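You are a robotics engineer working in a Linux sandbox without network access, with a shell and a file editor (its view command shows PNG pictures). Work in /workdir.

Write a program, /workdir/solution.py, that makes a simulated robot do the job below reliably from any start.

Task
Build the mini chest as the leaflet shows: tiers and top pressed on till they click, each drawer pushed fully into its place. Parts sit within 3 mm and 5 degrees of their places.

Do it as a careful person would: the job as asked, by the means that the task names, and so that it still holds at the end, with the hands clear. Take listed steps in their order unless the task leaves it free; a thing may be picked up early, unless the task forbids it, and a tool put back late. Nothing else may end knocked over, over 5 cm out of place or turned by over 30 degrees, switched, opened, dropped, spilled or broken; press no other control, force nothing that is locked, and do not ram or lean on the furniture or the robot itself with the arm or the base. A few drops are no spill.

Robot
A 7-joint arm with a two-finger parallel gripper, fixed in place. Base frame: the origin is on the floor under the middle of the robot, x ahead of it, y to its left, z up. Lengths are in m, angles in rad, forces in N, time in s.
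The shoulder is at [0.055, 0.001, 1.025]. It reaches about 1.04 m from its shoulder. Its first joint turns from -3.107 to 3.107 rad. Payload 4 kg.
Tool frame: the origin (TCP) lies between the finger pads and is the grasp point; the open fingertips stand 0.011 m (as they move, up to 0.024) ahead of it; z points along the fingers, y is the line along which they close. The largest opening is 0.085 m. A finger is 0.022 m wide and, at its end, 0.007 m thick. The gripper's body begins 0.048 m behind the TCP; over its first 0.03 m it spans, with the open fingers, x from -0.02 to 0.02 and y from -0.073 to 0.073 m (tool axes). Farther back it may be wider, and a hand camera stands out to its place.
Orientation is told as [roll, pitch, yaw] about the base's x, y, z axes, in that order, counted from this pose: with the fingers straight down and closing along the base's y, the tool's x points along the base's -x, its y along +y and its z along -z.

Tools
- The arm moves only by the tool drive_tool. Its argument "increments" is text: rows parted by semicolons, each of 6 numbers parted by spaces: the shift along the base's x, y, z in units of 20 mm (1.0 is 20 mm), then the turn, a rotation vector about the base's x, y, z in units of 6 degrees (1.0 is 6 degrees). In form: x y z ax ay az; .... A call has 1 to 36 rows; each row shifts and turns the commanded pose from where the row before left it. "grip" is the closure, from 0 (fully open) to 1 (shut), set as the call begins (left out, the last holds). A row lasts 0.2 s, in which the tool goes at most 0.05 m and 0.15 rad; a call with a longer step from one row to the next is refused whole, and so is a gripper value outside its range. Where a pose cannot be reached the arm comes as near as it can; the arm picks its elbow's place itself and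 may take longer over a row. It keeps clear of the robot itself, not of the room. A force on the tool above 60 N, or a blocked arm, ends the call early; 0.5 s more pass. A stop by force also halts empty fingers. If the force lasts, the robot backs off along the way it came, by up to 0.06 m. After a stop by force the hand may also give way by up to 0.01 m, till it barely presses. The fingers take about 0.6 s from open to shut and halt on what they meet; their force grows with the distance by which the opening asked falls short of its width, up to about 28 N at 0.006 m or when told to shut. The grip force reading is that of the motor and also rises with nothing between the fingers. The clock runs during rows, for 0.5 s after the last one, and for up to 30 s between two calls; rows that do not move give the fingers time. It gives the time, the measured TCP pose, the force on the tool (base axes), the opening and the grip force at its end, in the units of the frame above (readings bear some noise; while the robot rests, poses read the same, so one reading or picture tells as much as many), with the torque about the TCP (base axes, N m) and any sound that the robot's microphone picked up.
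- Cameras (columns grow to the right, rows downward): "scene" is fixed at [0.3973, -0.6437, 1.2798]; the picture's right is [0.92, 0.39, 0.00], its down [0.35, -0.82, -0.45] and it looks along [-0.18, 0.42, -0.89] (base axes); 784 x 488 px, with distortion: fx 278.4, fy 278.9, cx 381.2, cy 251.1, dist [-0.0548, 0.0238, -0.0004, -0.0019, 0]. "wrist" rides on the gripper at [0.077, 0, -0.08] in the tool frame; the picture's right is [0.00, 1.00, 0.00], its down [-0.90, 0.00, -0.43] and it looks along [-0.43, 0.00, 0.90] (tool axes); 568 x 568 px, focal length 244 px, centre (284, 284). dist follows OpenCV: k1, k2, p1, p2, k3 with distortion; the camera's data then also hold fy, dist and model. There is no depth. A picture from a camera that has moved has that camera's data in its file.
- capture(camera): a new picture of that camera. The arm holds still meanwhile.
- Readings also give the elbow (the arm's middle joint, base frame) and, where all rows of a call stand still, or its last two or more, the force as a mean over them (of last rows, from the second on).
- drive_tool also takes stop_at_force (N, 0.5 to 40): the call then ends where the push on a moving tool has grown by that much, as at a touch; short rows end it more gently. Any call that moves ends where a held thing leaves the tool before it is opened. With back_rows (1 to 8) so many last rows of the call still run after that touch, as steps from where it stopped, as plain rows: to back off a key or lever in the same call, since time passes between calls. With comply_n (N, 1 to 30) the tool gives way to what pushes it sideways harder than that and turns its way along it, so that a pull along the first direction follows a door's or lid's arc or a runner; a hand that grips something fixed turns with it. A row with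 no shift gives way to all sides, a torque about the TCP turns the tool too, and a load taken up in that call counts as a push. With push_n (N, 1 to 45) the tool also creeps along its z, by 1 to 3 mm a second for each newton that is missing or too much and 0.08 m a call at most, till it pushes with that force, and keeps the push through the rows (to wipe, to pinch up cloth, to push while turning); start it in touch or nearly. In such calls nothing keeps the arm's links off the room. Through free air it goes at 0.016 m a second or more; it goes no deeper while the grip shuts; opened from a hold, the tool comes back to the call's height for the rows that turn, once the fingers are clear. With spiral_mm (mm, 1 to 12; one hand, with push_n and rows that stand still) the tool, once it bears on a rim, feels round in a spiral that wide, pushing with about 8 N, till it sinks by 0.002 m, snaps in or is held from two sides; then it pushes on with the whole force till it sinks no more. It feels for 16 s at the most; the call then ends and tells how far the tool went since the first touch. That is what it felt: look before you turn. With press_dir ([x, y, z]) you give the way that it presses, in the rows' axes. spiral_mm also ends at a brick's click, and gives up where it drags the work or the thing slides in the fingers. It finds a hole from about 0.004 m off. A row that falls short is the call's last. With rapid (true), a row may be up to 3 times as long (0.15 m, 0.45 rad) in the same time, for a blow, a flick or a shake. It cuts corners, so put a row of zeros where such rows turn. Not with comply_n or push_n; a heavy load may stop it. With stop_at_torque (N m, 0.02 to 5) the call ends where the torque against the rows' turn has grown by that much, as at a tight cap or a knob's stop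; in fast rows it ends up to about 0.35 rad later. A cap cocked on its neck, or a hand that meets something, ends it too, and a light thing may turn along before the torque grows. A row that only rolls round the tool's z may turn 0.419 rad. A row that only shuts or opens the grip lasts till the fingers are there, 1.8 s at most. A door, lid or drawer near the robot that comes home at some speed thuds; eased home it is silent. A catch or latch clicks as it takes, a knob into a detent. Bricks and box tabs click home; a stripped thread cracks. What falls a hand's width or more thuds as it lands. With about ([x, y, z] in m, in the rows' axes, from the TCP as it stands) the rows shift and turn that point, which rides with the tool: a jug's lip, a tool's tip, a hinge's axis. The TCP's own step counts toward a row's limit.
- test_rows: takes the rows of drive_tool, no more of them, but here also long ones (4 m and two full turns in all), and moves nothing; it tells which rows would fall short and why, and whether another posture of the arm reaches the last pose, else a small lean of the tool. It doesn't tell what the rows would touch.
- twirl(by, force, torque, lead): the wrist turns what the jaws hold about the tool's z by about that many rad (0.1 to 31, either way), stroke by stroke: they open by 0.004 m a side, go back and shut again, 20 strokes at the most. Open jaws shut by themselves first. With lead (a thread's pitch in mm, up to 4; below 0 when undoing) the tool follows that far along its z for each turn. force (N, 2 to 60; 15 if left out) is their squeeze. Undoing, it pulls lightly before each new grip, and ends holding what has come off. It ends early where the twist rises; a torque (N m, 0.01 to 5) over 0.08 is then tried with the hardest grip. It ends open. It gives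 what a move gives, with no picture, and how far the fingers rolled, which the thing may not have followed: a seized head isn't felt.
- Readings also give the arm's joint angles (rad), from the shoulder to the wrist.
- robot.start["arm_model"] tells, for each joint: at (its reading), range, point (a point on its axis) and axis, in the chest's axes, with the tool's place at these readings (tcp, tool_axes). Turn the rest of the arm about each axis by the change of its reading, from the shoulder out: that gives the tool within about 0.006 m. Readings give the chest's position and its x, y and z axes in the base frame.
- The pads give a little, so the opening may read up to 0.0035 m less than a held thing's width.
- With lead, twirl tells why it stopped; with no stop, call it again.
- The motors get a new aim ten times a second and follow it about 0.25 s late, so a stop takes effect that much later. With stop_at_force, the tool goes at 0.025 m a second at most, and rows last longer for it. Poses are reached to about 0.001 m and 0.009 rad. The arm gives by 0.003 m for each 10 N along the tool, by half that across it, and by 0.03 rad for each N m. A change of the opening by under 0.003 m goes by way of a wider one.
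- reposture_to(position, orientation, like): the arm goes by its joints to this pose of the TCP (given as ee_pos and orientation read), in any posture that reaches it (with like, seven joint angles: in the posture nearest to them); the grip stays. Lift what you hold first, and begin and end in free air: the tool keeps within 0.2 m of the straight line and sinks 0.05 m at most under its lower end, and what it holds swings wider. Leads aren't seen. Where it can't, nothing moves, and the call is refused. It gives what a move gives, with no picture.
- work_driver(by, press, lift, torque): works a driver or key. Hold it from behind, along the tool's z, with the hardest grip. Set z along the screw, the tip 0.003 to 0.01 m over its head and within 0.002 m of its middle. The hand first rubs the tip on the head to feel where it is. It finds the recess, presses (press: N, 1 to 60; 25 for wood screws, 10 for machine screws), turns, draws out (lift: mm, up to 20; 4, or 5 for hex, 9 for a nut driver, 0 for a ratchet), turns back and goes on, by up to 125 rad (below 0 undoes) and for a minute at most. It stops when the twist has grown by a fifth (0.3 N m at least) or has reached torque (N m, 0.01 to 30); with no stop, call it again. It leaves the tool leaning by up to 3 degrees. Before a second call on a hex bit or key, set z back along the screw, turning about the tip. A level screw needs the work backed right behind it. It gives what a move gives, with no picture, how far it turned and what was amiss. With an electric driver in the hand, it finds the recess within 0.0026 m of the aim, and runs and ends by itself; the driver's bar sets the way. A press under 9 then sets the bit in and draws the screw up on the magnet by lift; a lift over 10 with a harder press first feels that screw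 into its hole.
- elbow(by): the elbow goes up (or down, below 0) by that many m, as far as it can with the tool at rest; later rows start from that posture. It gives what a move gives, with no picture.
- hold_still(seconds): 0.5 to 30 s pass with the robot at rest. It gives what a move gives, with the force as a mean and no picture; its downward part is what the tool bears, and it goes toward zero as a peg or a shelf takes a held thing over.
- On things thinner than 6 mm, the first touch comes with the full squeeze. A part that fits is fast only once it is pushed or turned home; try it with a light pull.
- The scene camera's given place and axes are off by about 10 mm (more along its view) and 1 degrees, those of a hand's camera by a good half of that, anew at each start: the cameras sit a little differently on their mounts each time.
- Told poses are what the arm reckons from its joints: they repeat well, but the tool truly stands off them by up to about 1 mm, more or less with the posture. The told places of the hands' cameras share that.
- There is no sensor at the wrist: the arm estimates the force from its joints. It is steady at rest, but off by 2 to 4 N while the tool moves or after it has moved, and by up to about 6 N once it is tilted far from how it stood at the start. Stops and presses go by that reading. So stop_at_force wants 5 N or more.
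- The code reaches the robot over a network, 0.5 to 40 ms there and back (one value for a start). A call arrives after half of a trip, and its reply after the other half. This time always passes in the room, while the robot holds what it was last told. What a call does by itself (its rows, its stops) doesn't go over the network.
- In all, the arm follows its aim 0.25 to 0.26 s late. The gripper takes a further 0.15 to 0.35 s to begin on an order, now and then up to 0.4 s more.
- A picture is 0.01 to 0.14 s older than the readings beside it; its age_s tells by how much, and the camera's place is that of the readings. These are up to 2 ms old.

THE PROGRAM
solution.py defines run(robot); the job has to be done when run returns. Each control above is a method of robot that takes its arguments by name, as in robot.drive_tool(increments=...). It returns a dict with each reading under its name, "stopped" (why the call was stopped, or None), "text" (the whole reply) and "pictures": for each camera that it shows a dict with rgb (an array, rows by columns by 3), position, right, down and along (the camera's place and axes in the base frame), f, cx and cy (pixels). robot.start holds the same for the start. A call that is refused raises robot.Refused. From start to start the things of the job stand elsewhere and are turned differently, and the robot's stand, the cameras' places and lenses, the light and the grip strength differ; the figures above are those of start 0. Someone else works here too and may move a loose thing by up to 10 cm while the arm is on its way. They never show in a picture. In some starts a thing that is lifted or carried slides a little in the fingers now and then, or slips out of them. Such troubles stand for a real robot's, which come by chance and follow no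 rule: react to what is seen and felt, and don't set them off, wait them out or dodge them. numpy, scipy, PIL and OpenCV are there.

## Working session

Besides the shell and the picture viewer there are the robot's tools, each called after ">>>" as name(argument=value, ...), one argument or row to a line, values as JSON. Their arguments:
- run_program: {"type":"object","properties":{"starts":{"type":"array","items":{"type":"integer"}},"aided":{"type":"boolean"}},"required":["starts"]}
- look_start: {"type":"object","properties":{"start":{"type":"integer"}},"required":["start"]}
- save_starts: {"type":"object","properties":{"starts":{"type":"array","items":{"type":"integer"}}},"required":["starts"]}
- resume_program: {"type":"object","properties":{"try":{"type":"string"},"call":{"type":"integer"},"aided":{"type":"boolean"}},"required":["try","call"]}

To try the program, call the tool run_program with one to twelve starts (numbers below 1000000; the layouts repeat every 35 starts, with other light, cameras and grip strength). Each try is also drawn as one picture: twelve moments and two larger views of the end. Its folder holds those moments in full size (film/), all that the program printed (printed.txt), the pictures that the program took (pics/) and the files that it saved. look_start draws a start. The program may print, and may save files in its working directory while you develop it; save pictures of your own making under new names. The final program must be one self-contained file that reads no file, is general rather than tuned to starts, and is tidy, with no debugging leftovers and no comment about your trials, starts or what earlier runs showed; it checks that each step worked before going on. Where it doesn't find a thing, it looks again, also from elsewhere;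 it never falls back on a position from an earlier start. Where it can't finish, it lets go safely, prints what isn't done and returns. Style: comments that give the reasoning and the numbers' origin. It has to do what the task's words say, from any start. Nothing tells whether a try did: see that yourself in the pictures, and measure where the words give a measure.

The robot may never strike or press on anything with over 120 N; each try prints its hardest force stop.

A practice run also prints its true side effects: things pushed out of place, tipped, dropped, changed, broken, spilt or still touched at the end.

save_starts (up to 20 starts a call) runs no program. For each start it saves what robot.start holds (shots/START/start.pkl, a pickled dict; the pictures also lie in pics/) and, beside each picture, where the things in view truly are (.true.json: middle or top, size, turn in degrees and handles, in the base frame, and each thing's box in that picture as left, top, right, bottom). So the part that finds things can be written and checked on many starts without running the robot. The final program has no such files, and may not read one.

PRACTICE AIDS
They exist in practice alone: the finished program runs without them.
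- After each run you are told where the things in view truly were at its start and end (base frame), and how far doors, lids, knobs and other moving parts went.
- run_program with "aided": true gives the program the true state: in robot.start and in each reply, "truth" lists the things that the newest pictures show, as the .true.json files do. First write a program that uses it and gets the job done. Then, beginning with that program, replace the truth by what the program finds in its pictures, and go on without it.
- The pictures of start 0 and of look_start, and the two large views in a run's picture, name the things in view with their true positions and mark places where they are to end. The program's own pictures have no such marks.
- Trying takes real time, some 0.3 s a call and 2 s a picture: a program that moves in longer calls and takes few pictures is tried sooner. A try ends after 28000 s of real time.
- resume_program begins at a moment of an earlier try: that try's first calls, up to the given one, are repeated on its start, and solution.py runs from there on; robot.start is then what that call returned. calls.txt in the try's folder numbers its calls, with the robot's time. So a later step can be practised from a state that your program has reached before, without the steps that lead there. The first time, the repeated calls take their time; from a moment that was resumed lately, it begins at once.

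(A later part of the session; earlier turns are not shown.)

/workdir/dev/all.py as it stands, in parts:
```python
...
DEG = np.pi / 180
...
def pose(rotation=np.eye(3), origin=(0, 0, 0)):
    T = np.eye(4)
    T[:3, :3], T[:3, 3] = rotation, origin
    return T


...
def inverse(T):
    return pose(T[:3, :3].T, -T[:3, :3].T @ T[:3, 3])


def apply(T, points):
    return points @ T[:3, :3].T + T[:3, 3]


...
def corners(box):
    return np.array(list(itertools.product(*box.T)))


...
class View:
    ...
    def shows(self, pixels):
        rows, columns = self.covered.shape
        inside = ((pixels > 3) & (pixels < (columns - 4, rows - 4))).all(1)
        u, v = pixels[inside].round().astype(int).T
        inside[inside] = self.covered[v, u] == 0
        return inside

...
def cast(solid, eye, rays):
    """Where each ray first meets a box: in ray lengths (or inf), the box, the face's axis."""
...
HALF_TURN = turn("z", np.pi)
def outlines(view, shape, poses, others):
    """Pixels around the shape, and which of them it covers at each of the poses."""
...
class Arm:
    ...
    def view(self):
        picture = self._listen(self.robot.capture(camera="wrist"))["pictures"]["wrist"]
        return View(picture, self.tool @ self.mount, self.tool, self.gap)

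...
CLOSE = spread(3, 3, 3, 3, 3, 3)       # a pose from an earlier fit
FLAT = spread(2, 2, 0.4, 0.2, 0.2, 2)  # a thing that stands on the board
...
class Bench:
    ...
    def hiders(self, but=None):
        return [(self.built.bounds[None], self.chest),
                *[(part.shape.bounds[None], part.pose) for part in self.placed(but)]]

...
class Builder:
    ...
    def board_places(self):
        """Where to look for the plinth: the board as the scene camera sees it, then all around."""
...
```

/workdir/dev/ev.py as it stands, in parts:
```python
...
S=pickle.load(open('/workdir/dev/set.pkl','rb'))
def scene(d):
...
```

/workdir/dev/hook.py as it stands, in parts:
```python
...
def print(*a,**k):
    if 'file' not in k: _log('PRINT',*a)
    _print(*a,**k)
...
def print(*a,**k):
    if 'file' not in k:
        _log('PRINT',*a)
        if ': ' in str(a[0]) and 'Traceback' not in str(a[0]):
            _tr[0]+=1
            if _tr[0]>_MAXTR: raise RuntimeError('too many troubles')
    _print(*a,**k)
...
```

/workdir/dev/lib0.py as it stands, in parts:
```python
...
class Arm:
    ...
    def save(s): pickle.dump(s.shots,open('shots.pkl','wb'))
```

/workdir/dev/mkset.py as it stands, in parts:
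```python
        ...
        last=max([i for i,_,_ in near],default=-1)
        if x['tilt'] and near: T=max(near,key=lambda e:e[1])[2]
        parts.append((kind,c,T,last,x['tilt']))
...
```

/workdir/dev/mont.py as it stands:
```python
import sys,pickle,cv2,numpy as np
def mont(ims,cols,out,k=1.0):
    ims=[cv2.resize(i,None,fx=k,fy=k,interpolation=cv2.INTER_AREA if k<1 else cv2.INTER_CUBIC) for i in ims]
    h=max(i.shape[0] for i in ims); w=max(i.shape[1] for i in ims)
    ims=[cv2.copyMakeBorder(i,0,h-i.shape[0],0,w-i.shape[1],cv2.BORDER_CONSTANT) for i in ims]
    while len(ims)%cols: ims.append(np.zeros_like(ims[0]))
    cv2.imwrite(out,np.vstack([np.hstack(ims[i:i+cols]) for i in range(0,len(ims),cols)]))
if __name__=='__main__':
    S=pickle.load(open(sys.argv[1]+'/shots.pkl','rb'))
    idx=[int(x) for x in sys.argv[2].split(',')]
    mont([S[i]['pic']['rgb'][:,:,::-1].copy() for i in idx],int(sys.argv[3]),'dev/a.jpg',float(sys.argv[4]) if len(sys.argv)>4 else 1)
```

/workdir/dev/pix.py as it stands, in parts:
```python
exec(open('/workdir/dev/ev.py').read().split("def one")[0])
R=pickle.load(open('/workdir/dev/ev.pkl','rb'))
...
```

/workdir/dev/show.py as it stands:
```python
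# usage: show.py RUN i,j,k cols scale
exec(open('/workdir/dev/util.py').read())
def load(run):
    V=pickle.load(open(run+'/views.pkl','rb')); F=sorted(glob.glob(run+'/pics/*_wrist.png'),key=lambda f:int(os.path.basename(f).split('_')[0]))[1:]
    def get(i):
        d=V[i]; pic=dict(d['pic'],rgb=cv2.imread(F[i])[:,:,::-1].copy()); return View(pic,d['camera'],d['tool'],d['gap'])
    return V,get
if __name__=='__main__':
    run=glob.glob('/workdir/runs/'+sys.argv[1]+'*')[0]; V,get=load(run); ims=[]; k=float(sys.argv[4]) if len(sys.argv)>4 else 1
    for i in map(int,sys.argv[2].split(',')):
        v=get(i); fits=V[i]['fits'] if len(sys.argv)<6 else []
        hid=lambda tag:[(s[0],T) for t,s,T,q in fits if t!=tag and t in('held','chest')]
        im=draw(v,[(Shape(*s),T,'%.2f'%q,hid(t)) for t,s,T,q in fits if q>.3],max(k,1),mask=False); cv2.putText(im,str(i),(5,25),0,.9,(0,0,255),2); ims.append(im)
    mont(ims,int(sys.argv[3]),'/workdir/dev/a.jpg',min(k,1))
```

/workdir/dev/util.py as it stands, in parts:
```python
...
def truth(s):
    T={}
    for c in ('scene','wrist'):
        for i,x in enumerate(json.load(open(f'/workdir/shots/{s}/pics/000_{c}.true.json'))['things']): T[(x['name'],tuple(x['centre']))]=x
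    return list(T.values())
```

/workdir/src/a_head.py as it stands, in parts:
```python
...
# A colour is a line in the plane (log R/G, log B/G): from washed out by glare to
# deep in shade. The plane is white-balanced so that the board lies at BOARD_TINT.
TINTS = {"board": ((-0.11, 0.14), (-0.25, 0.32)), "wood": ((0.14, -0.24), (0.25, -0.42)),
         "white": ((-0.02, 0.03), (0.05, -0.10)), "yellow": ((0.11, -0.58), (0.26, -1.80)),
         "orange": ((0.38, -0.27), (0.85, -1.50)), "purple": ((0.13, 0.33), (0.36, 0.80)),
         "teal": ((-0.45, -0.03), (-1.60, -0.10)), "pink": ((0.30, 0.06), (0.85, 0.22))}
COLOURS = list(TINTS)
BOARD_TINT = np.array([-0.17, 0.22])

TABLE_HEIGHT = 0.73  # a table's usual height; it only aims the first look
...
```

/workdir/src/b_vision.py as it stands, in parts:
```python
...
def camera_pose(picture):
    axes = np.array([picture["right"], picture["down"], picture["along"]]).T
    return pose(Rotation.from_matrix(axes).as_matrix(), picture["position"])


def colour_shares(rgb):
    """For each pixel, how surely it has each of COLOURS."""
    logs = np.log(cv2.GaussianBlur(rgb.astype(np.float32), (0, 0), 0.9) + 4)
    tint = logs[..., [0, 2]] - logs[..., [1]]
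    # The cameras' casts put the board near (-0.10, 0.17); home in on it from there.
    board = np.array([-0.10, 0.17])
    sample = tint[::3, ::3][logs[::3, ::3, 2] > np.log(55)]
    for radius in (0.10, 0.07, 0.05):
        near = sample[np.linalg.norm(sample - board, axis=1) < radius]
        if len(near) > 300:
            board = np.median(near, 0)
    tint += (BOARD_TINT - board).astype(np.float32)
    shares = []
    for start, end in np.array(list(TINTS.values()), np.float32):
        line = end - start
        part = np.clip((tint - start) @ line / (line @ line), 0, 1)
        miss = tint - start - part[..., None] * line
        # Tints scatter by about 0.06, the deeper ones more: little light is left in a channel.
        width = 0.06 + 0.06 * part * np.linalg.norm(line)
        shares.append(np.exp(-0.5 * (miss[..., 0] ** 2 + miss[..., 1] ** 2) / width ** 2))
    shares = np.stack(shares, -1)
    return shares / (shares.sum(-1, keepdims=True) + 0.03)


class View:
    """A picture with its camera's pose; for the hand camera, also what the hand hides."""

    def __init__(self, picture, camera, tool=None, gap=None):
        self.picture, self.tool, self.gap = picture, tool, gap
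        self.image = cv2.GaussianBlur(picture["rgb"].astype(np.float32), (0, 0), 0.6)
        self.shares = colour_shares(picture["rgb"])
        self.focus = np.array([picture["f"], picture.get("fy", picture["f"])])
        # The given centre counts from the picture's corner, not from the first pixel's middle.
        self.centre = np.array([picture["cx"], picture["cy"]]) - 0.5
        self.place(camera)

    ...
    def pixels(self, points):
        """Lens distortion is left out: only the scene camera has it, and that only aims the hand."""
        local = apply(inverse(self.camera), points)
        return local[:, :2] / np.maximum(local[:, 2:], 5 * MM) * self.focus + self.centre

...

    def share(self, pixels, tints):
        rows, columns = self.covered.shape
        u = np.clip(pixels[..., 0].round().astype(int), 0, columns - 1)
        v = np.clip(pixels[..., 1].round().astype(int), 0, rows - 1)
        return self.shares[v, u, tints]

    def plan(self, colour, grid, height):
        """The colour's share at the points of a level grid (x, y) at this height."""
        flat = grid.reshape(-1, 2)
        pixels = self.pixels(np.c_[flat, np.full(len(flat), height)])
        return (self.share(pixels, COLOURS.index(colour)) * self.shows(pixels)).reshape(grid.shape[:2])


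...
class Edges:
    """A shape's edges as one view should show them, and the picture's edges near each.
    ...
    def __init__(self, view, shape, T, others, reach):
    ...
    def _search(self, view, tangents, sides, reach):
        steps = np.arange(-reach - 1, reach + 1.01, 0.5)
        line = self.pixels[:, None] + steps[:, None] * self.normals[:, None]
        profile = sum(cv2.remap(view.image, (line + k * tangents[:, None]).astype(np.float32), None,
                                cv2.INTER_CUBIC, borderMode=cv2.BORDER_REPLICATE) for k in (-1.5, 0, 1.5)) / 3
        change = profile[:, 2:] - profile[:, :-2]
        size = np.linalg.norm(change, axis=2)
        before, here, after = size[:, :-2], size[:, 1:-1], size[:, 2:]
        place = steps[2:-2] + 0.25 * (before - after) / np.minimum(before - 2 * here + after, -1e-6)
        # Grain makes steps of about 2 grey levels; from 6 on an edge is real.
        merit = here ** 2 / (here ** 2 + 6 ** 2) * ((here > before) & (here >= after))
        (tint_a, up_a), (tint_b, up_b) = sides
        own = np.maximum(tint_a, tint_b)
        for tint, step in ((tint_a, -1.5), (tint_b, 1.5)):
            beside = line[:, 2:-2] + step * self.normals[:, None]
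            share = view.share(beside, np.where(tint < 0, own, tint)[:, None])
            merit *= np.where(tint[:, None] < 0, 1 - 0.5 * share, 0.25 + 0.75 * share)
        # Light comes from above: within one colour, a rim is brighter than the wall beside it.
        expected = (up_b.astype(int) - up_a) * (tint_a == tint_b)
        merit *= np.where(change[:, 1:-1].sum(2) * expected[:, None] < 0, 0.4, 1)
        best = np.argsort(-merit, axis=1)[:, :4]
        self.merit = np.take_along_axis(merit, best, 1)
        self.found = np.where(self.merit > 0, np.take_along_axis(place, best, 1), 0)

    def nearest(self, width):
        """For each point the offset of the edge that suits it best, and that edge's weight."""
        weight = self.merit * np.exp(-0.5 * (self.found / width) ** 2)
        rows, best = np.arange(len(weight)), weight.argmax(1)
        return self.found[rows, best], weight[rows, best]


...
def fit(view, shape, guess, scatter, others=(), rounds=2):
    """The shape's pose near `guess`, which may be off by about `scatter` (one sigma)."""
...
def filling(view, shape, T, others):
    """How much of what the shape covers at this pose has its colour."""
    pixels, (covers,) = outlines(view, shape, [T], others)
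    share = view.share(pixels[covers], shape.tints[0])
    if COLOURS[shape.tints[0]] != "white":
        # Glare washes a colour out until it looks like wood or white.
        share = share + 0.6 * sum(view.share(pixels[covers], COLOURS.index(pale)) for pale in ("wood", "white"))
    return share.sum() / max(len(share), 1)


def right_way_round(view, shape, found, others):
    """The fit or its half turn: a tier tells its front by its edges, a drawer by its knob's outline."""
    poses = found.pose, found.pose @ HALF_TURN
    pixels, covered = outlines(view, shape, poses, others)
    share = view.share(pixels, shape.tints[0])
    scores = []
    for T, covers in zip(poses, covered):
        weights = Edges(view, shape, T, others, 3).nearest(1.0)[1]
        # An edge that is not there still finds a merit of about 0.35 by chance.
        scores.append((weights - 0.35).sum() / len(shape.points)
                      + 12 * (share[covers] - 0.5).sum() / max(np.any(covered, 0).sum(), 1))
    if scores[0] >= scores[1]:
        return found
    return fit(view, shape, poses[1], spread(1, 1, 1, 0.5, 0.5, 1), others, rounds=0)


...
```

View /workdir/dev/a.jpg

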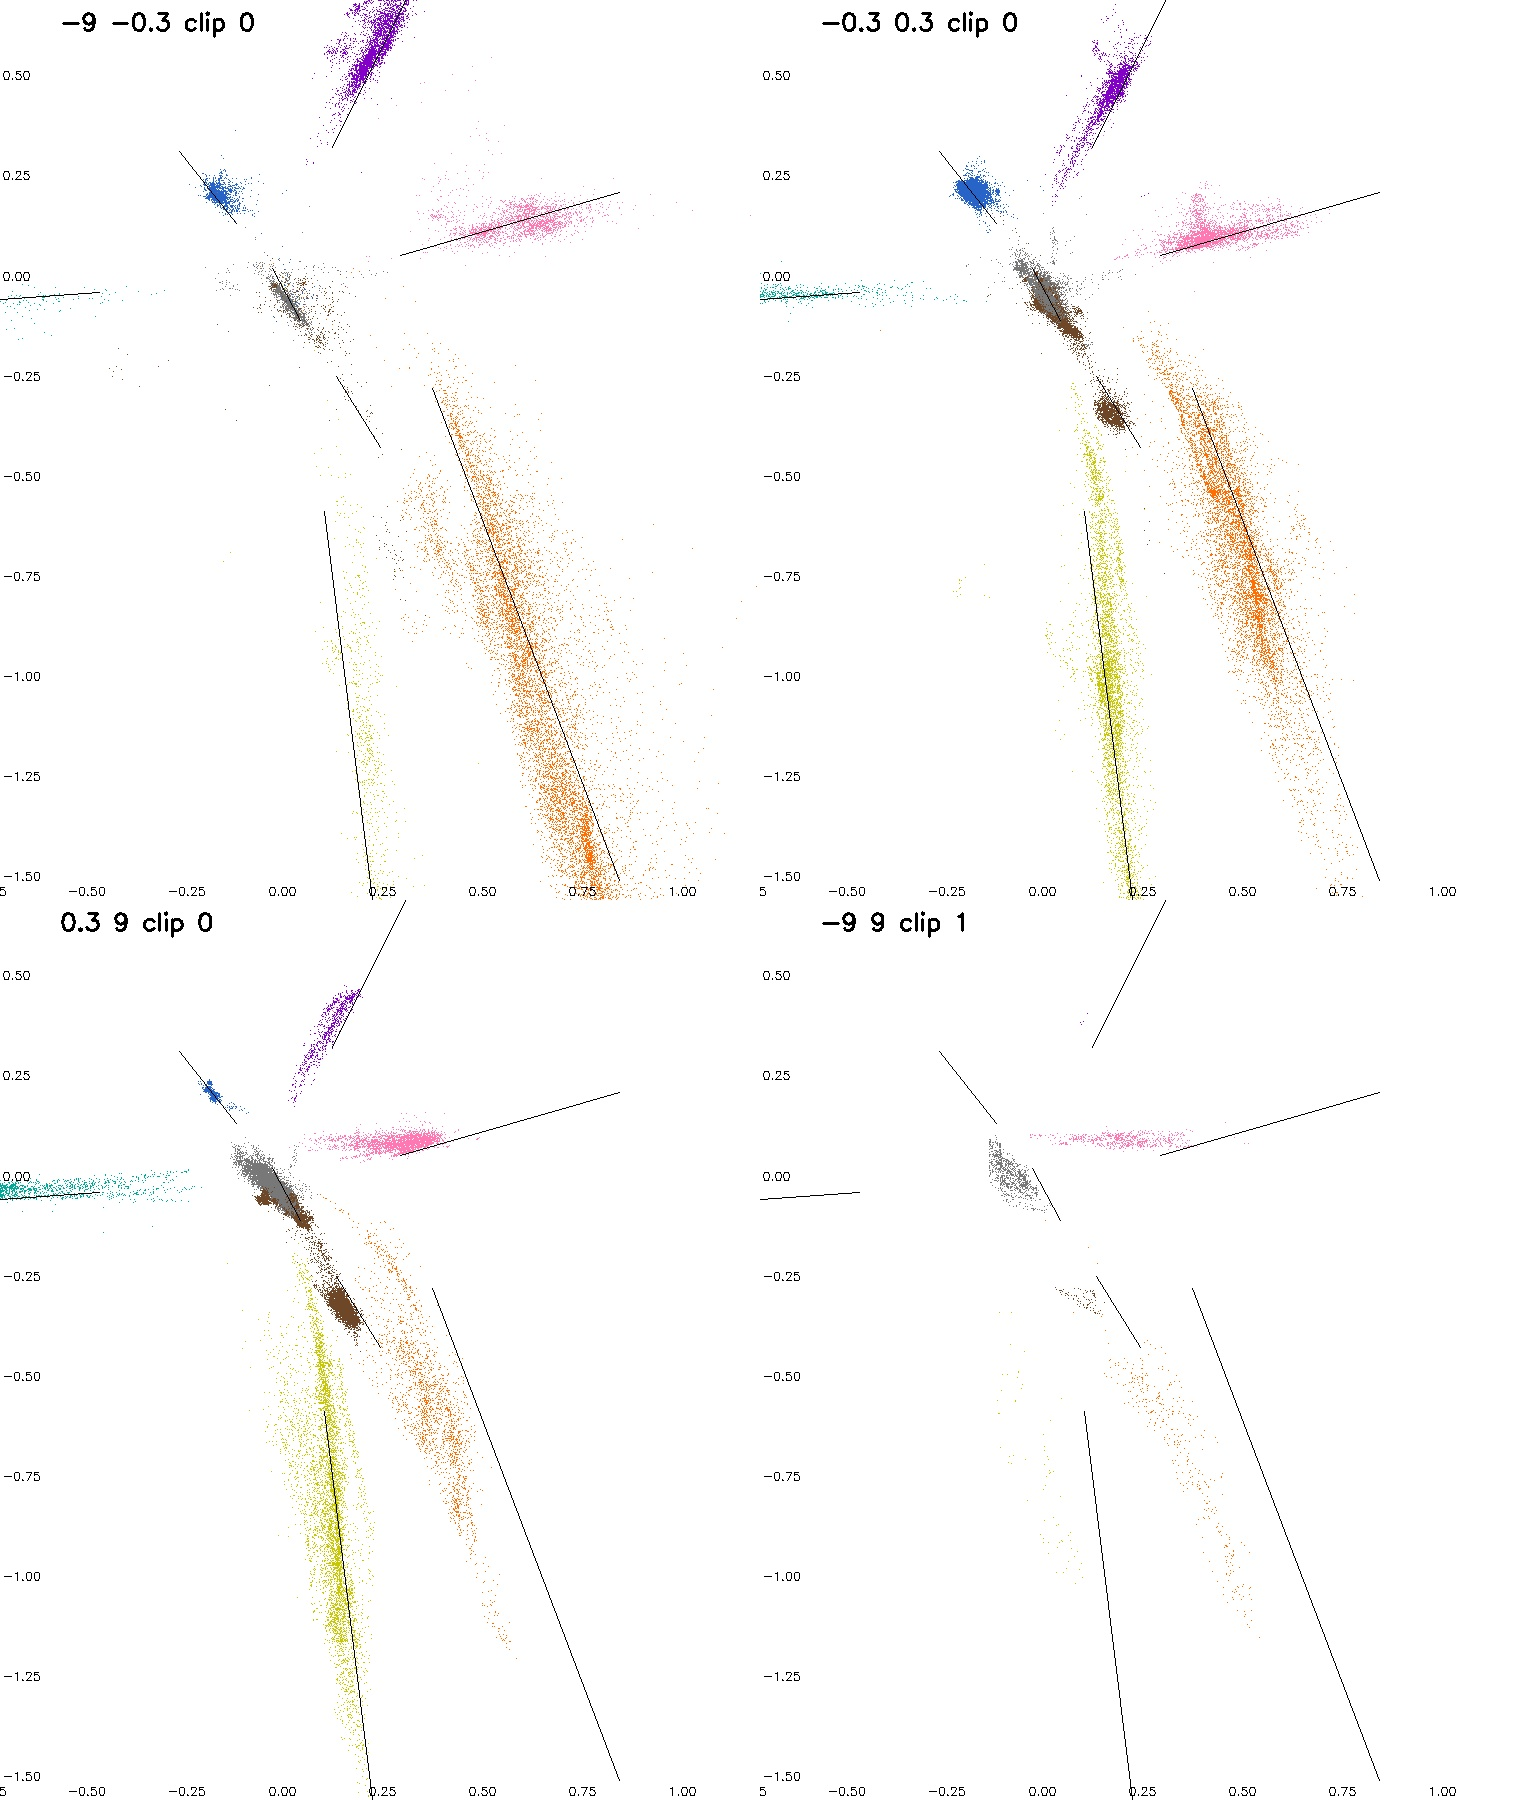

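```bash
cd /workdir; cp -r src src_024; python3 - <<'E'
import re
p='src/a_head.py'; s=open(p).read()
a=s.index('TINTS = {'); b=s.index('COLOURS = list')
s=s[:a]+'''TINTS = {"board": ((-0.14, 0.18), (-0.23, 0.29)), "wood": ((0.13, -0.28), (0.20, -0.39)),
         "white": ((-0.05, 0.02), (0.05, -0.10)), "yellow": ((0.07, -0.45), (0.25, -1.80)),
         "orange": ((0.28, -0.22), (0.78, -1.50)), "purple": ((0.06, 0.24), (0.33, 0.80)),
         "teal": ((-0.30, -0.02), (-1.60, -0.10)), "pink": ((0.16, 0.07), (0.85, 0.19))}
'''+s[b:]
open(p,'w').write(s)
p='src/b_vision.py'; s=open(p).read()
s=s.replace('''    tint += (BOARD_TINT - board).astype(np.float32)
''','''    # Highlights clip towards pure white whatever the cast, so the balance fades out in them.
    fade = np.clip((np.log(260) - logs.max(2, keepdims=True)) / 0.25, 0, 1)
    tint += (fade * (BOARD_TINT - board)).astype(np.float32)
''')
s=s.replace('''        # Tints scatter by about 0.06, the deeper ones more: little light is left in a channel.
        width = 0.06 + 0.06 * part * np.linalg.norm(line)''','''        # Tints scatter by about 0.05, the deeper ones more: little light is left in a channel.
        width = 0.05 + 0.07 * part * np.linalg.norm(line)''')
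open(p,'w').write(s)
E
export OMP_NUM_THREADS=1 OPENBLAS_NUM_THREADS=1; python3 dev/ev.py
python3 - <<'E'
p='/workdir/src/b_vision.py'; s=open(p).read()
s=s.replace('''    def share(self, pixels, tints):
        rows, columns = self.covered.shape
        u = np.clip(pixels[..., 0].round().astype(int), 0, columns - 1)
        v = np.clip(pixels[..., 1].round().astype(int), 0, rows - 1)
        return self.shares[v, u, tints]
''','''    def share(self, pixels, tints):
        rows, columns = self.covered.shape
        u = np.clip(pixels[..., 0].round().astype(int), 0, columns - 1)
        v = np.clip(pixels[..., 1].round().astype(int), 0, rows - 1)
        return self.shares[v, u, tints]

    def allows(self, pixels, tints):
        """Like share, but more lenient: glare and blur make any colour look like wood or white."""
        pale = self.share(pixels, COLOURS.index("wood")) + self.share(pixels, COLOURS.index("white"))
        coloured = np.asarray(tints) > COLOURS.index("white")
        return self.share(pixels, tints) + 0.6 * coloured * pale
''')
s=s.replace('''            share = view.share(beside, np.where(tint < 0, own, tint)[:, None])
            merit *= np.where(tint[:, None] < 0, 1 - 0.5 * share, 0.25 + 0.75 * share)
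''','''            merit *= np.where(tint[:, None] < 0, 1 - 0.5 * view.share(beside, own[:, None]),
                              0.25 + 0.75 * view.allows(beside, tint[:, None]))
''')
s=s.replace('''    share = view.share(pixels[covers], shape.tints[0])
    if COLOURS[shape.tints[0]] != "white":
        # Glare washes a colour out until it looks like wood or white.
        share = share + 0.6 * sum(view.share(pixels[covers], COLOURS.index(pale)) for pale in ("wood", "white"))
    return share.sum() / max(len(share), 1)
''','''    return view.allows(pixels[covers], shape.tints[0]).sum() / max(covers.sum(), 1)
''')
open(p,'w').write(s)
E
python3 dev/ev.py;  sed -i 's/    share = view.share(pixels, shape.tints\[0\])/    share = view.allows(pixels, shape.tints[0])/' src/b_vision.py; python3 dev/ev.py v
```

```text
n 1197 lost 4 flip 22 off 3 q pct [0.54 0.62 0.67 0.73 0.78] 95s
n 1197 lost 4 flip 22 off 1 q pct [0.54 0.63 0.68 0.74 0.79] 94s
n 1197 lost 4 flip 30 off 1 q pct [0.54 0.63 0.68 0.73 0.79] 97s
0 8 014_start1 0 pink tier tilt 0 d 0.45 q 0.71 vis 1.00  FLIP 
33 0 014_start2 6 yellow drawer tilt 7 d 0.48 q 0.71 vis 0.83  FLIP 
62 6 014_start3 0 purple tier tilt 0 d 0.48 q 0.69 vis 1.00  FLIP 
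69 6 014_start3 7 purple tier tilt 0 d 0.31 q 0.65 vis 1.00  FLIP 
124 0 014_start4 41 orange drawer tilt 0 d 0.19 q 0.81 vis 0.47  FLIP 
138 0 014_start5 9 yellow drawer tilt 0 d 0.27 q 0.67 vis 0.62  FLIP 
172 5 014_start6 6 orange drawer tilt 0 d 0.46 q 0.74 vis 0.57   [ 3. -5.  8.]
270 1 024_start12 32 orange drawer tilt 7 d 0.19 q 0.65 vis 0.79  FLIP 
275 6 024_start13 0 purple tier tilt 0 d 0.50 q 0.60 vis 1.00  FLIP 
280 4 024_start13 5 white drawer tilt 7 d 0.43 q 0.77 vis 1.00  FLIP 
282 4 024_start13 7 white drawer tilt 7 d 0.37 q 0.78 vis 1.00  FLIP 
283 4 024_start13 8 white drawer tilt 7 d 0.47 q 0.70 vis 0.72  FLIP 
284 6 024_start13 9 purple tier tilt 0 d 0.45 q 0.65 vis 0.74  FLIP 
295 4 024_start13 24 white drawer tilt 7 d 0.38 q 0.77 vis 1.00  FLIP 
311 0 024_start13 53 white drawer tilt 7 d 0.19 q 0.72 vis 1.00  FLIP 
324 8 024_start14 6 pink tier tilt 0 d 0.34 q 0.72 vis 1.00  FLIP 
365 7 024_start15 8 pink tier tilt 0 d 0.33 q 0.73 vis 0.69  FLIP 
372 0 024_start15 15 yellow drawer tilt 0 d 0.44 q 0.71 vis 0.76  FLIP 
372 7 024_start15 15 pink tier tilt 0 d 0.35 q 0.68 vis 1.00  FLIP 
395 1 024_start16 0 white drawer tilt 0 d 0.53 q 0.58 vis 1.00  FLIP 
395 4 024_start16 0 white drawer tilt 0 d 0.48 q 0.68 vis 1.00  FLIP 
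397 1 024_start16 2 white drawer tilt 0 d 0.26 q 0.63 vis 0.57  FLIP 
397 6 024_start16 2 purple tier tilt 0 d 0.28 q 0.00 vis 0.00 LOST  
401 6 024_start16 6 purple tier tilt 0 d 0.36 q 0.46 vis 1.00  FLIP 
403 1 024_start16 8 white drawer tilt 0 d 0.41 q 0.63 vis 0.91  FLIP 
407 2 024_start16 14 orange drawer tilt 0 d 0.31 q 0.00 vis 0.00 LOST  
409 2 024_start16 17 orange drawer tilt 0 d 0.22 q 0.00 vis 0.00 LOST  
410 2 024_start16 19 orange drawer tilt 0 d 0.31 q 0.00 vis 0.00 LOST  
432 4 024_start16 41 white drawer tilt 0 d 0.37 q 0.65 vis 1.00  FLIP 
444 0 024_start2 6 yellow drawer tilt 7 d 0.48 q 0.72 vis 0.84  FLIP 
474 5 024_start5 0 orange drawer tilt 15 d 0.56 q 0.57 vis 1.00  FLIP 
481 0 024_start5 9 yellow drawer tilt 0 d 0.27 q 0.66 vis 0.62  FLIP 
528 5 024_start7 20 orange drawer tilt 15 d 0.18 q 0.73 vis 1.00  FLIP 
548 8 024_start8 6 pink tier tilt 7 d 0.43 q 0.76 vis 1.00  FLIP 
557 1 024_start8 20 white drawer tilt 0 d 0.18 q 0.80 vis 0.47  FLIP 
```

```bash
cd /workdir; export OMP_NUM_THREADS=1 OPENBLAS_NUM_THREADS=1; sed -i 's/    share = view.allows(pixels, shape.tints\[0\])/    share = view.share(pixels, shape.tints[0])/' src/b_vision.py
cat > dev/crop.py <<'E'
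exec(open('/workdir/dev/ev.py').read().split("def one")[0])
pal=np.array([(120,80,40),(90,140,190),(255,255,255),(0,255,255),(0,120,255),(200,0,130),(150,170,0),(180,120,255)],float)
ims=[]
for a in sys.argv[1].split(','):
    n,j=map(int,a.split(':')); v,b=scene(S[n]); p=b.loose[j]; px=v.pixels(apply(p.pose,corners(p.shape.bounds))); c=px.mean(0); h=max(np.ptp(px,axis=0).max()*.65,30)
    k=130/h; M=np.array([[k,0,130-k*c[0]],[0,k,130-k*c[1]]])
    im=cv2.warpAffine(v.picture['rgb'][:,:,::-1],M,(260,260),flags=cv2.INTER_CUBIC); sh=cv2.warpAffine((v.shares@pal).astype(np.uint8),M,(260,260))
    f=fit(v,p.shape,p.pose,CLOSE,b.hiders(p)); e=Edges(v,p.shape,f.pose,b.hiders(p),3)
    for u,q in zip(e.pixels,e.nearest(1.)[1]): cv2.circle(sh,tuple((M@np.r_[u,1]).astype(int)),1,(0,160,0) if q>.5 else (0,0,255),-1)
    cv2.putText(im,a+' %.2f'%f.quality,(3,15),0,.5,(0,0,255),1); ims.append(np.hstack([im,sh]))
mont(ims,3,'/workdir/dev/a.jpg',1)
E
python3 dev/crop.py 397:6,407:2,409:2,401:6,403:1,432:4,395:4,282:4,311:0,69:6,324:8,365:7,548:8,557:1,275:6
```

```text
(no output)
```

View /workdir/dev/a.jpg

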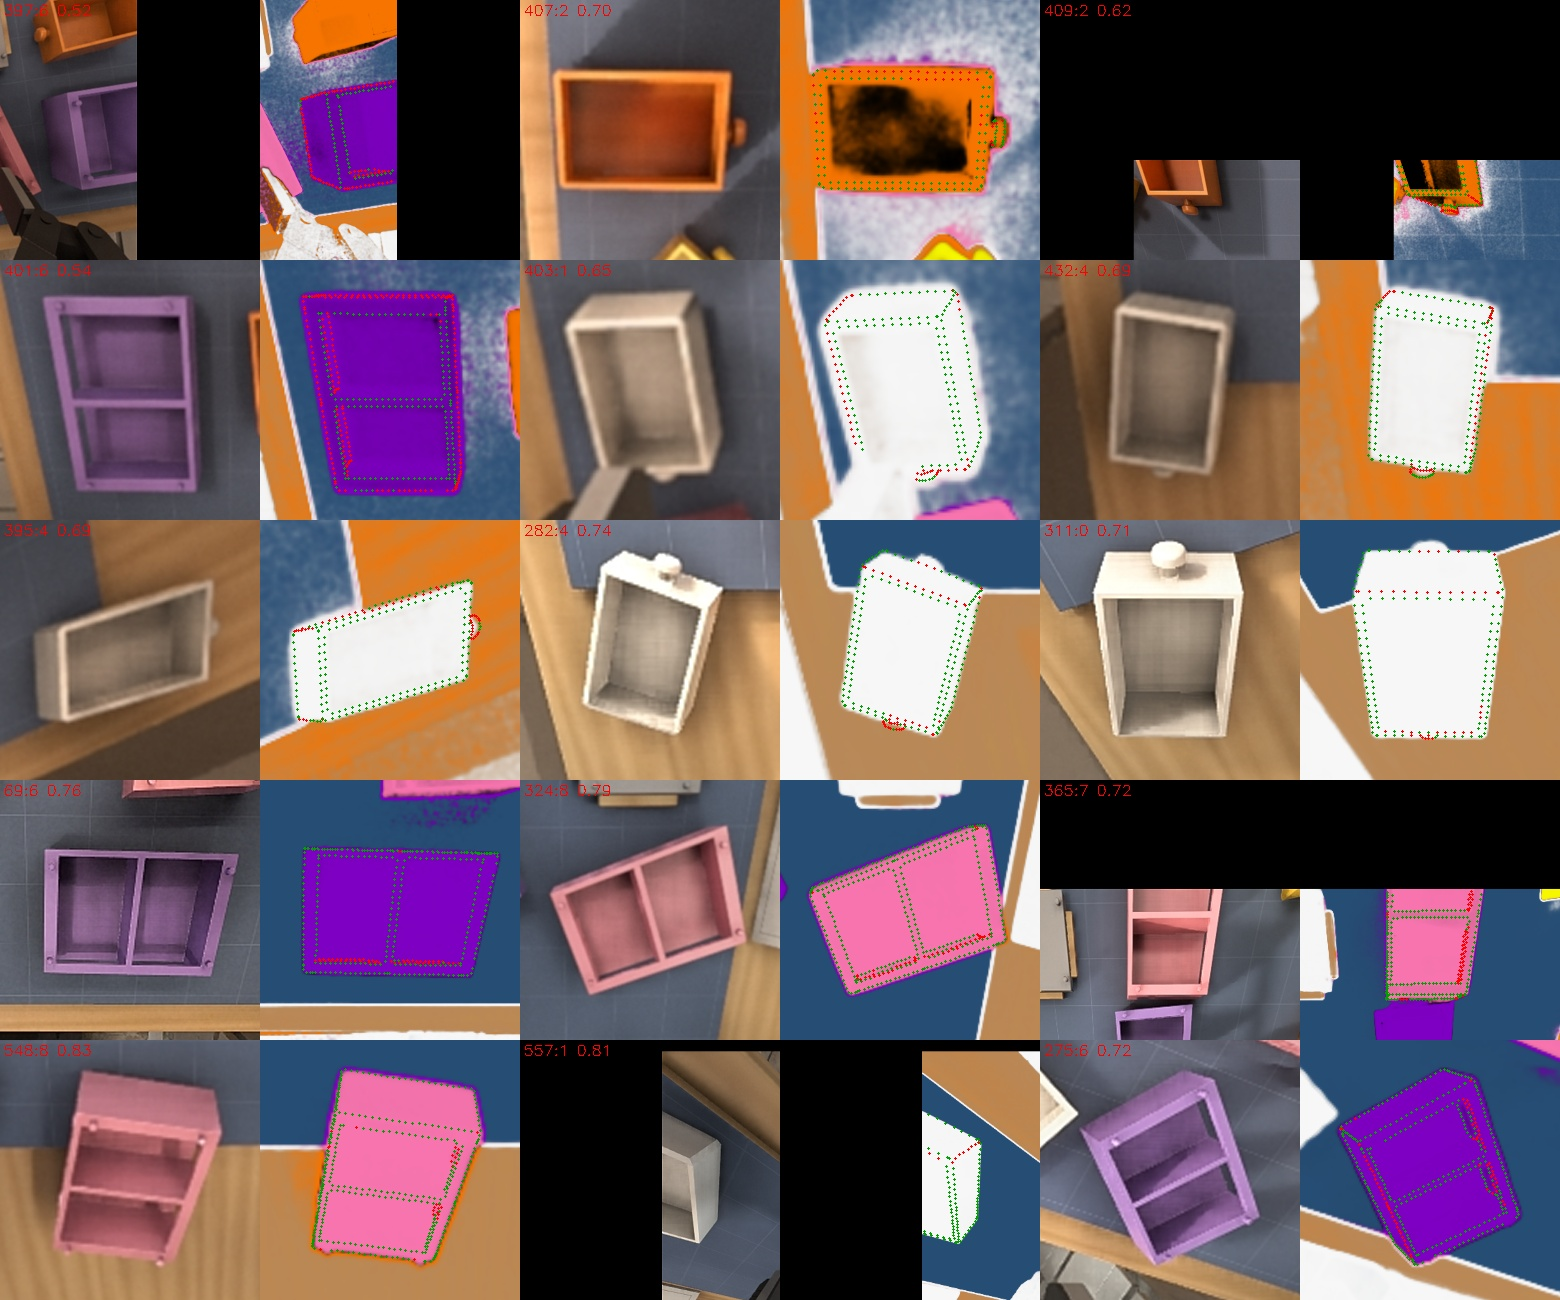

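```bash
cd /workdir; export OMP_NUM_THREADS=1 OPENBLAS_NUM_THREADS=1; cat > dev/wb.py <<'E'
exec(open('/workdir/dev/ev.py').read().split("def one")[0])
from collections import defaultdict
A=defaultdict(list)
for d in S:
    if d['i']>10: continue
    v,b=scene(d); logs=np.log(cv2.GaussianBlur(v.picture['rgb'].astype(np.float32),(0,0),.9)+4); tint=logs[...,[0,2]]-logs[...,[1]]
    def smp(xs,ys,z):
        P=apply(b.jig,np.array([(x,y,z) for x in xs for y in ys])); ok=np.ones(len(P),bool); eye=v.camera[:3,3]
        for s,T in b.hiders(): I=inverse(T); e=apply(I,eye); ok&=cast(s+np.array([[-.01]*3,[.01]*3]),e,apply(I,P)-e)[0]>1
        px=v.pixels(P); ok&=v.shows(px); u,w=px[ok].round().astype(int).T
        return (np.r_[np.median(tint[w,u],0),np.median(logs[w,u,1])] if ok.sum()>15 else np.full(3,np.nan))
    A[d['run']].append(np.r_[smp(np.arange(-.37,.37,.01),np.arange(-.21,.09,.01),0),smp(np.arange(-.2,.2,.005),[-.232,-.235],-.009),smp(np.arange(-.05,.05,.01),np.arange(-.03,.03,.01),.0141+.01)*np.nan if 0 else []])
for r,x in A.items():
    x=np.array(x); print(r,'board',np.round(np.nanmedian(x[:,:2],0),3),'range',np.round(np.nanmax(x[:,:2],0)-np.nanmin(x[:,:2],0),2),'G',np.round(np.exp(np.nanmedian(x[:,2]))),'wood-board',np.round(np.nanmedian(x[:,3:]-x[:,:3],0),2))
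E
python3 dev/wb.py 2>/dev/null
```

```text
014_start1 board [-0.029  0.125] range [0.01 0.02] G 91.0 wood-board [ 0.32 -0.51  0.35]
014_start2 board [-0.101  0.14 ] range [0.02 0.01] G 108.0 wood-board [ 0.33 -0.5   0.34]
014_start3 board [-0.038  0.084] range [0.01 0.01] G 98.0 wood-board [ 0.3  -0.48  0.35]
014_start4 board [-0.126  0.195] range [0.03 0.02] G 112.0 wood-board [ 0.31 -0.49  0.4 ]
014_start5 board [-0.148  0.166] range [0.02 0.01] G 95.0 wood-board [ 0.31 -0.48  0.38]
014_start6 board [-0.096  0.178] range [0.02 0.01] G 113.0 wood-board [ 0.32 -0.5   0.35]
024_start10 board [-0.064  0.097] range [0.02 0.01] G 117.0 wood-board [ 0.31 -0.48  0.34]
024_start11 board [-0.12   0.169] range [0.02 0.01] G 104.0 wood-board [ 0.32 -0.5   0.36]
024_start12 board [-0.124  0.221] range [0.01 0.01] G 96.0 wood-board [ 0.33 -0.49  0.36]
024_start13 board [-0.053  0.119] range [0.02 0.02] G 111.0 wood-board [ 0.3  -0.5   0.51]
024_start14 board [-0.108  0.15 ] range [0.02 0.02] G 89.0 wood-board [ 0.3  -0.47  0.42]
024_start15 board [-0.068  0.12 ] range [0.04 0.04] G 108.0 wood-board [ 0.31 -0.51  0.48]
024_start16 board [-0.005  0.087] range [0.01 0.01] G 85.0 wood-board [ 0.31 -0.5   0.39]
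024_start2 board [-0.101  0.14 ] range [0.02 0.01] G 108.0 wood-board [ 0.33 -0.5   0.34]
024_start5 board [-0.148  0.165] range [0.02 0.01] G 99.0 wood-board [ 0.31 -0.48  0.38]
024_start7 board [-0.135  0.173] range [0.01 0.01] G 110.0 wood-board [ 0.32 -0.48  0.33]
024_start8 board [-0.076  0.144] range [0.01 0.01] G 98.0 wood-board [ 0.3  -0.49  0.39]
```

```bash
cd /workdir; export OMP_NUM_THREADS=1 OPENBLAS_NUM_THREADS=1; python3 - <<'E'
p='/workdir/src/b_vision.py'; s=open(p).read()
a=s.index('def colour_shares'); b=s.index('    shares = []\n    for start, end')
s=s[:a]+'''def tints_of(rgb):
    """For each pixel (log R/G, log B/G), and the log of its brightest channel."""
    logs = np.log(cv2.GaussianBlur(rgb.astype(np.float32), (0, 0), 0.9) + 4)
    return logs[..., [0, 2]] - logs[..., [1]], logs.max(2)


def colour_cast(rgb):
    """How far light and camera shift all tints: the shift that finds most of both board and wood."""
    tint, brightness = tints_of(rgb)
    sample = tint[brightness > np.log(55)]
    bins = np.arange(-0.25, 0.251, 0.01)
    board, wood = (cv2.GaussianBlur(np.histogram2d(*(sample - np.mean(TINTS[colour], 0)).T, bins)[0], (0, 0), 2)
                   for colour in ("board", "wood"))
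    # Warm light is common: the casts lie within about 0.1 of (0.09, -0.09).
    return bins[np.array(np.unravel_index((board * np.sqrt(wood)).argmax(), board.shape))] + 0.005


def colour_shares(rgb, cast):
    """For each pixel, how surely it has each of COLOURS."""
    tint, brightness = tints_of(rgb)
    # Highlights clip towards pure white whatever the cast, so it fades out in them.
    tint -= np.clip((np.log(260) - brightness[..., None]) / 0.25, 0, 1) * cast.astype(np.float32)
'''+s[b:]
s=s.replace("    # Warm light is common: the casts lie within about 0.1 of (0.09, -0.09).\n","")
s=s.replace("def colour_shares(rgb, cast):","def colour_shares(rgb, balance):").replace("* cast.astype","* balance.astype").replace("def colour_cast(rgb)","def white_balance(rgb)").replace("clip towards pure white whatever the cast, so it fades out in them","clip towards pure white under any light, so the balance fades out in them")
s=s.replace('''    def __init__(self, picture, camera, tool=None, gap=None):
        self.picture, self.tool, self.gap = picture, tool, gap
''','''    def __init__(self, picture, camera, tool=None, gap=None, balance=None):
        self.picture, self.tool, self.gap = picture, tool, gap
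        self.balance = white_balance(picture["rgb"]) if balance is None else balance
''').replace('colour_shares(picture["rgb"])','colour_shares(picture["rgb"], self.balance)')
open(p,'w').write(s)
p='/workdir/src/a_head.py'; s=open(p).read()
s=s.replace('BOARD_TINT = np.array([-0.17, 0.22])\n','').replace("deep in shade. The plane is white-balanced so that the board lies at BOARD_TINT.","deep in shade, as read from white-balanced pictures of each part.")
s=s.replace('"board": ((-0.14, 0.18), (-0.23, 0.29)), "wood": ((0.13, -0.28), (0.20, -0.39))','"board": ((-0.14, 0.18), (-0.20, 0.26)), "wood": ((0.12, -0.25), (0.18, -0.35))')
open(p,'w').write(s)
E
cat > dev/wb2.py <<'E'
exec(open('/workdir/dev/ev.py').read().split("def one")[0])
from collections import defaultdict
A=defaultdict(list)
for d in S:
    if d['i']<8: A[d['run']].append(white_balance(cv2.imread(d['file'])[:,:,::-1])+(-.17,.22))
for r,x in A.items(): print(r,np.round(x[0],3),np.round(np.ptp(x,axis=0),2))
for s in range(35):
    st=pickle.load(open(f'/workdir/shots/{s}/start.pkl','rb')); pic=st['pictures']['scene']; v=View(pic,camera_pose(pic))
    B=[x for x in truth(s) if x['name']=='blue project board'][0]
    P=np.array(B['centre'])+np.random.default_rng(0).uniform(-.12,.12,(400,3))*(1,1,0); px=v.pixels(P); t,_=tints_of(pic['rgb']); u,w=px[v.shows(px)].round().astype(int).T
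    print(s,np.round(v.balance+(-.17,.22)-np.median(t[w,u],0),2),'%.2f'%v.shares[w,u,0].mean(),end=' | ')
E
python3 dev/wb2.py
```

```text
014_start1 [-0.015  0.115] [0.01 0.01]
014_start2 [-0.095  0.135] [0.02 0.01]
014_start3 [-0.035  0.085] [0.01 0.01]
014_start4 [-0.125  0.195] [0.02 0.02]
014_start5 [-0.135  0.155] [0.02 0.01]
014_start6 [-0.105  0.185] [0.02 0.01]
024_start10 [-0.055  0.095] [0.02 0.02]
024_start11 [-0.115  0.165] [0.02 0.02]
024_start12 [-0.115  0.225] [0.02 0.03]
024_start13 [-0.065  0.115] [0.02 0.01]
024_start14 [-0.095  0.145] [0.01 0.02]
024_start15 [-0.075  0.115] [0.02 0.02]
024_start16 [0.005 0.085] [0.01 0.  ]
024_start2 [-0.095  0.135] [0.02 0.01]
024_start5 [-0.135  0.155] [0.02 0.01]
024_start7 [-0.125  0.165] [0.01 0.01]
024_start8 [-0.075  0.145] [0.01 0.01]Traceback (most recent call last):
  File "/workdir/dev/wb2.py", line 9, in <module>
    B=[x for x in truth(s) if x['name']=='blue project board'][0]
      ~~~~~~~~~~~~~~~~~~~~~~~~~~~~~~~~~~~~~~~~~~~~~~~~~~~~~~~~^^^
IndexError: list index out of range
```

```bash
cd /workdir; export OMP_NUM_THREADS=1 OPENBLAS_NUM_THREADS=1; sed -i "s/    B=\[x for x in truth(s) if x\['name'\]=='blue project board'\]\[0\]/    B=([x for x in truth(s) if x['name']=='blue project board']+[None])[0]\n    if B is None: print(s,np.round(v.balance,2),end=' | '); continue/" dev/wb2.py; python3 dev/wb2.py | tail -1
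sed -i "s/if x\['tilt'\] and near: T=max(near,key=lambda e:e\[1\])\[2\]/if x['tilt'] and near: P=max(near,key=lambda e:e[1])[2]; T=P if P[:3,0]@T[:3,0]>0 else P@HALF_TURN/" dev/mkset.py; python3 dev/mkset.py runs/014_start* runs/024_start*
cat > dev/fr.py <<'E'
exec(open('/workdir/dev/ev.py').read().split("def one")[0])
def one(n):
    d=S[n]; v,b=scene(d); out=[]
    for j,p in enumerate(b.loose):
        T=p.pose; ray=T[:3,3]-v.camera[:3,3]; dist=np.linalg.norm(ray); o=b.hiders(p)
        if p.kind=='top' or -ray[2]<.6*dist or Edges(v,p.shape,T,o,3).visible<.45: continue
        f=fit(v,p.shape,T@(HALF_TURN if n%2 else np.eye(4)),CLOSE if p.tilt else FLAT,o); T=f.pose@(HALF_TURN if n%2 else np.eye(4))
        poses=T,T@HALF_TURN; pixels,covered=outlines(v,p.shape,poses,o); share=v.share(pixels,p.shape.tints[0]); r=[]
        for P,c in zip(poses,covered):
            w=Edges(v,p.shape,P,o,3).nearest(1.)[1]; r.append([(w-.35).sum()/len(p.shape.points),(share[c]-.5).sum()/max(np.any(covered,0).sum(),1)])
        out.append((n,j,p.kind=='tier',dist,f.visible,*(np.array(r[0])-r[1])))
    return out
with mp.Pool(2) as P: R=np.array(sum(P.map(one,range(len(S)),8),[]))
np.save('/workdir/dev/fr.npy',R)
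for tier in (0,1):
    for lo,hi in ((0,.25),(.25,.35),(.35,1)):
        X=R[(R[:,2]==tier)&(R[:,3]>lo)&(R[:,3]<hi)&(R[:,4]>.8)]
        print('tier' if tier else 'drawer',lo,hi,len(X),'edge',np.round(np.percentile(X[:,5],[0,2,10,50,90]),3),'outline*12',np.round(12*np.percentile(X[:,6],[0,2,10,50,90]),3),'neg by weight',[(k,int((X[:,5]+k*X[:,6]<0).sum())) for k in (0,2,4,8,12,30)])
E
python3 dev/fr.py
```

```text
0 [ 0.13 -0.05] | 1 [-0.14  0.1 ] 0.32 | 2 [-0.09  0.04] 0.50 | 3 [-0.01  0.  ] 0.57 | 4 [-0.13  0.  ] 0.43 | 5 [ 0.11 -0.09] | 6 [-0.14  0.18] 0.18 | 7 [-0.11  0.15] 0.41 | 8 [ 0.13 -0.11] | 9 [-0.03  0.02] 0.52 | 10 [ 0.01 -0.01] 0.60 | 11 [-0.14  0.18] 0.40 | 12 [-0.13  0.05] 0.43 | 13 [ 0.12 -0.08] | 14 [-0.14 -0.  ] 0.39 | 15 [ 0.12 -0.1 ] | 16 [ 0.09 -0.04] | 17 [-0.14  0.18] 0.32 | 18 [ 0.09 -0.09] | 19 [ 0.12 -0.09] | 20 [-0.12  0.04] 0.41 | 21 [-0.13  0.06] 0.38 | 22 [-0.14  0.01] 0.37 | 23 [-0.09  0.09] 0.48 | 24 [-0.14  0.09] 0.40 | 25 [ 0.17 -0.12] | 26 [-0.13  0.07] 0.32 | 27 [ 0.08 -0.07] | 28 [-0.13  0.06] 0.45 | 29 [-0.02  0.  ] 0.59 | 30 [-0.14  0.06] 0.38 | 31 [-0.13 -0.  ] 0.31 | 32 [-0.08 -0.  ] 0.49 | 33 [-0.08  0.14] 0.47 | 34 [-0.12  0.13] 0.44 | 571 views
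drawer 0 0.25 150 edge [0.011 0.013 0.02  0.037 0.066] outline*12 [0.    0.    0.026 0.122 0.189] neg by weight [(0, 0), (2, 0), (4, 0), (8, 0), (12, 0), (30, 0)]
drawer 0.25 0.35 229 edge [0.012 0.017 0.033 0.06  0.079] outline*12 [0.    0.007 0.071 0.173 0.208] neg by weight [(0, 0), (2, 0), (4, 0), (8, 0), (12, 0), (30, 0)]
drawer 0.35 1 240 edge [0.012 0.017 0.024 0.046 0.074] outline*12 [-0.015 -0.005  0.012  0.125  0.19 ] neg by weight [(0, 0), (2, 0), (4, 0), (8, 0), (12, 1), (30, 3)]
tier 0 0.25 71 edge [-0.039  0.085  0.108  0.147  0.171] outline*12 [0.    0.021 0.115 0.41  0.455] neg by weight [(0, 1), (2, 1), (4, 1), (8, 0), (12, 0), (30, 0)]
tier 0.25 0.35 33 edge [0.019 0.032 0.054 0.108 0.179] outline*12 [-0.125 -0.087 -0.005  0.053  0.596] neg by weight [(0, 0), (2, 0), (4, 1), (8, 1), (12, 2), (30, 2)]
tier 0.35 1 80 edge [-0.119 -0.031  0.039  0.116  0.167] outline*12 [-0.161 -0.11  -0.025  0.052  0.456] neg by weight [(0, 2), (2, 3), (4, 3), (8, 7), (12, 9), (30, 12)]
```

```bash
cd /workdir; export OMP_NUM_THREADS=1 OPENBLAS_NUM_THREADS=1; python3 - <<'E'
import numpy as np
R=np.load('dev/fr.npy'); np.set_printoptions(suppress=True,precision=3)
print(R[R[:,5]<0.008])
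E
cat > dev/bp.py <<'E'
exec(open('/workdir/dev/util.py').read())
class R: pass
for s in range(35):
    r=R(); r.start=pickle.load(open(f'/workdir/shots/{s}/start.pkl','rb')); b=Builder.__new__(Builder); b.robot=r
    bearing,pt=next(b.board_places()); P=[x for x in truth(s) if x['name']=='drawer plinth']
    print(s,np.round(white_balance(r.start['pictures']['scene']['rgb']),2),round(bearing/DEG),round(np.linalg.norm(pt[:2]-P[0]['centre'][:2]),2) if P else '-',end=' | ')
E
python3 dev/bp.py
```

```text
[[ 27.      6.      1.      0.414   1.     -0.119   0.   ]
 [ 49.      0.      0.      0.264   0.596   0.007   0.009]
 [122.      0.      0.      0.188   0.474   0.      0.   ]
 [124.      0.      0.      0.187   0.446   0.      0.   ]
 [206.      1.      0.      0.118   0.667  -0.003   0.004]
 [208.      1.      0.      0.12    0.667  -0.001   0.004]
 [210.      1.      0.      0.121   0.667   0.      0.004]
 [213.      1.      0.      0.127   0.497  -0.003   0.005]
 [276.      1.      0.      0.306   0.778   0.005   0.   ]
 [283.      0.      0.      0.446   0.733  -0.007   0.001]
 [365.      7.      1.      0.331   0.686  -0.021  -0.006]
 [372.      0.      0.      0.437   0.677  -0.001   0.003]
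 [379.      2.      0.      0.221   0.368   0.005   0.016]
 [395.      6.      1.      0.414   1.     -0.092   0.   ]
 [409.      2.      0.      0.218   0.402   0.003   0.015]
 [516.      5.      0.      0.273   0.759   0.002   0.001]
 [523.      6.      1.      0.2     0.903  -0.039   0.01 ]
 [526.      2.      0.      0.206   0.477   0.      0.016]
 [557.      1.      0.      0.185   0.472  -0.      0.   ]
 [563.      0.      0.      0.42    0.603   0.008   0.   ]]
0 [ 0.13 -0.05] -48 - | 1 [ 0.11 -0.08] -64 0.19 | 2 [ 0.12 -0.09] -60 0.19 | 3 [ 0.1  -0.12] -45 0.05 | 4 [ 0.11 -0.07] -34 0.18 | 5 [ 0.11 -0.09] -54 - | 6 [ 0.11 -0.07] 8 0.2 | 7 [ 0.16 -0.1 ] -50 0.07 | 8 [ 0.13 -0.11] -66 - | 9 [ 0.09 -0.07] -58 0.07 | 10 [ 0.12 -0.14] -48 0.06 | 11 [ 0.04 -0.03] 12 0.19 | 12 [ 0.11 -0.04] -29 0.11 | 13 [ 0.12 -0.08] -24 - | 14 [ 0.07 -0.08] -68 0.22 | 15 [ 0.12 -0.1 ] -52 - | 16 [ 0.09 -0.04] -71 - | 17 [ 0.11 -0.08] -38 0.17 | 18 [ 0.09 -0.09] -49 - | 19 [ 0.12 -0.09] 75 - | 20 [ 0.14 -0.07] -60 - | 21 [ 0.09 -0.04] -33 0.22 | 22 [ 0.1  -0.04] -39 0.11 | 23 [ 0.04 -0.04] -50 0.11 | 24 [ 0.01 -0.04] -33 0.25 | 25 [ 0.17 -0.12] -38 - | 26 [-0. -0.] -38 - | 27 [ 0.08 -0.07] -31 - | 28 [ 0.1  -0.07] -62 0.18 | 29 [ 0.12 -0.09] -35 0.08 | 30 [ 0.12 -0.08] -31 0.17 | 31 [ 0.14 -0.08] -60 0.22 | 32 [ 0.12 -0.1 ] -67 0.07 | 33 [ 0.13 -0.09] -41 0.1 | 34 [ 0.16 -0.15] -24 0.17 | 
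```

```bash
cd /workdir; export OMP_NUM_THREADS=1 OPENBLAS_NUM_THREADS=1; python3 dev/crop.py 523:6,27:6,395:6; python3 - <<'E'
import cv2,numpy as np,json
a=cv2.imread('dev/a.jpg'); b=cv2.imread('shots/19/pics/000_scene.png'); c=cv2.imread('shots/26/pics/000_scene.png')
b=np.hstack([b,c]); W=max(a.shape[1],b.shape[1]); pad=lambda x:np.pad(x,((0,0),(0,W-x.shape[1]),(0,0)))
cv2.imwrite('dev/a.jpg',np.vstack([pad(a),pad(b)]))
print([(x['name'],x['centre']) for x in json.load(open('shots/19/pics/000_scene.true.json'))['things']][:12])
E
```

```text
[('little yellow drawer', [0.684, 0.284, 0.741]), ('little white drawer', [0.263, 0.318, 0.744]), ('little orange drawer', [0.05, 0.629, 0.744]), ('little yellow drawer', [-0.04, 0.595, 0.744]), ('little white drawer', [0.507, 0.032, 0.74]), ('little orange drawer', [0.569, 0.127, 0.742]), ('purple drawer tier', [0.366, 0.243, 0.752]), ('teal drawer tier', [0.173, 0.75, 0.752]), ('pink drawer tier', [0.468, 0.345, 0.752]), ('trinket top', [0.174, 0.426, 0.738])]
```

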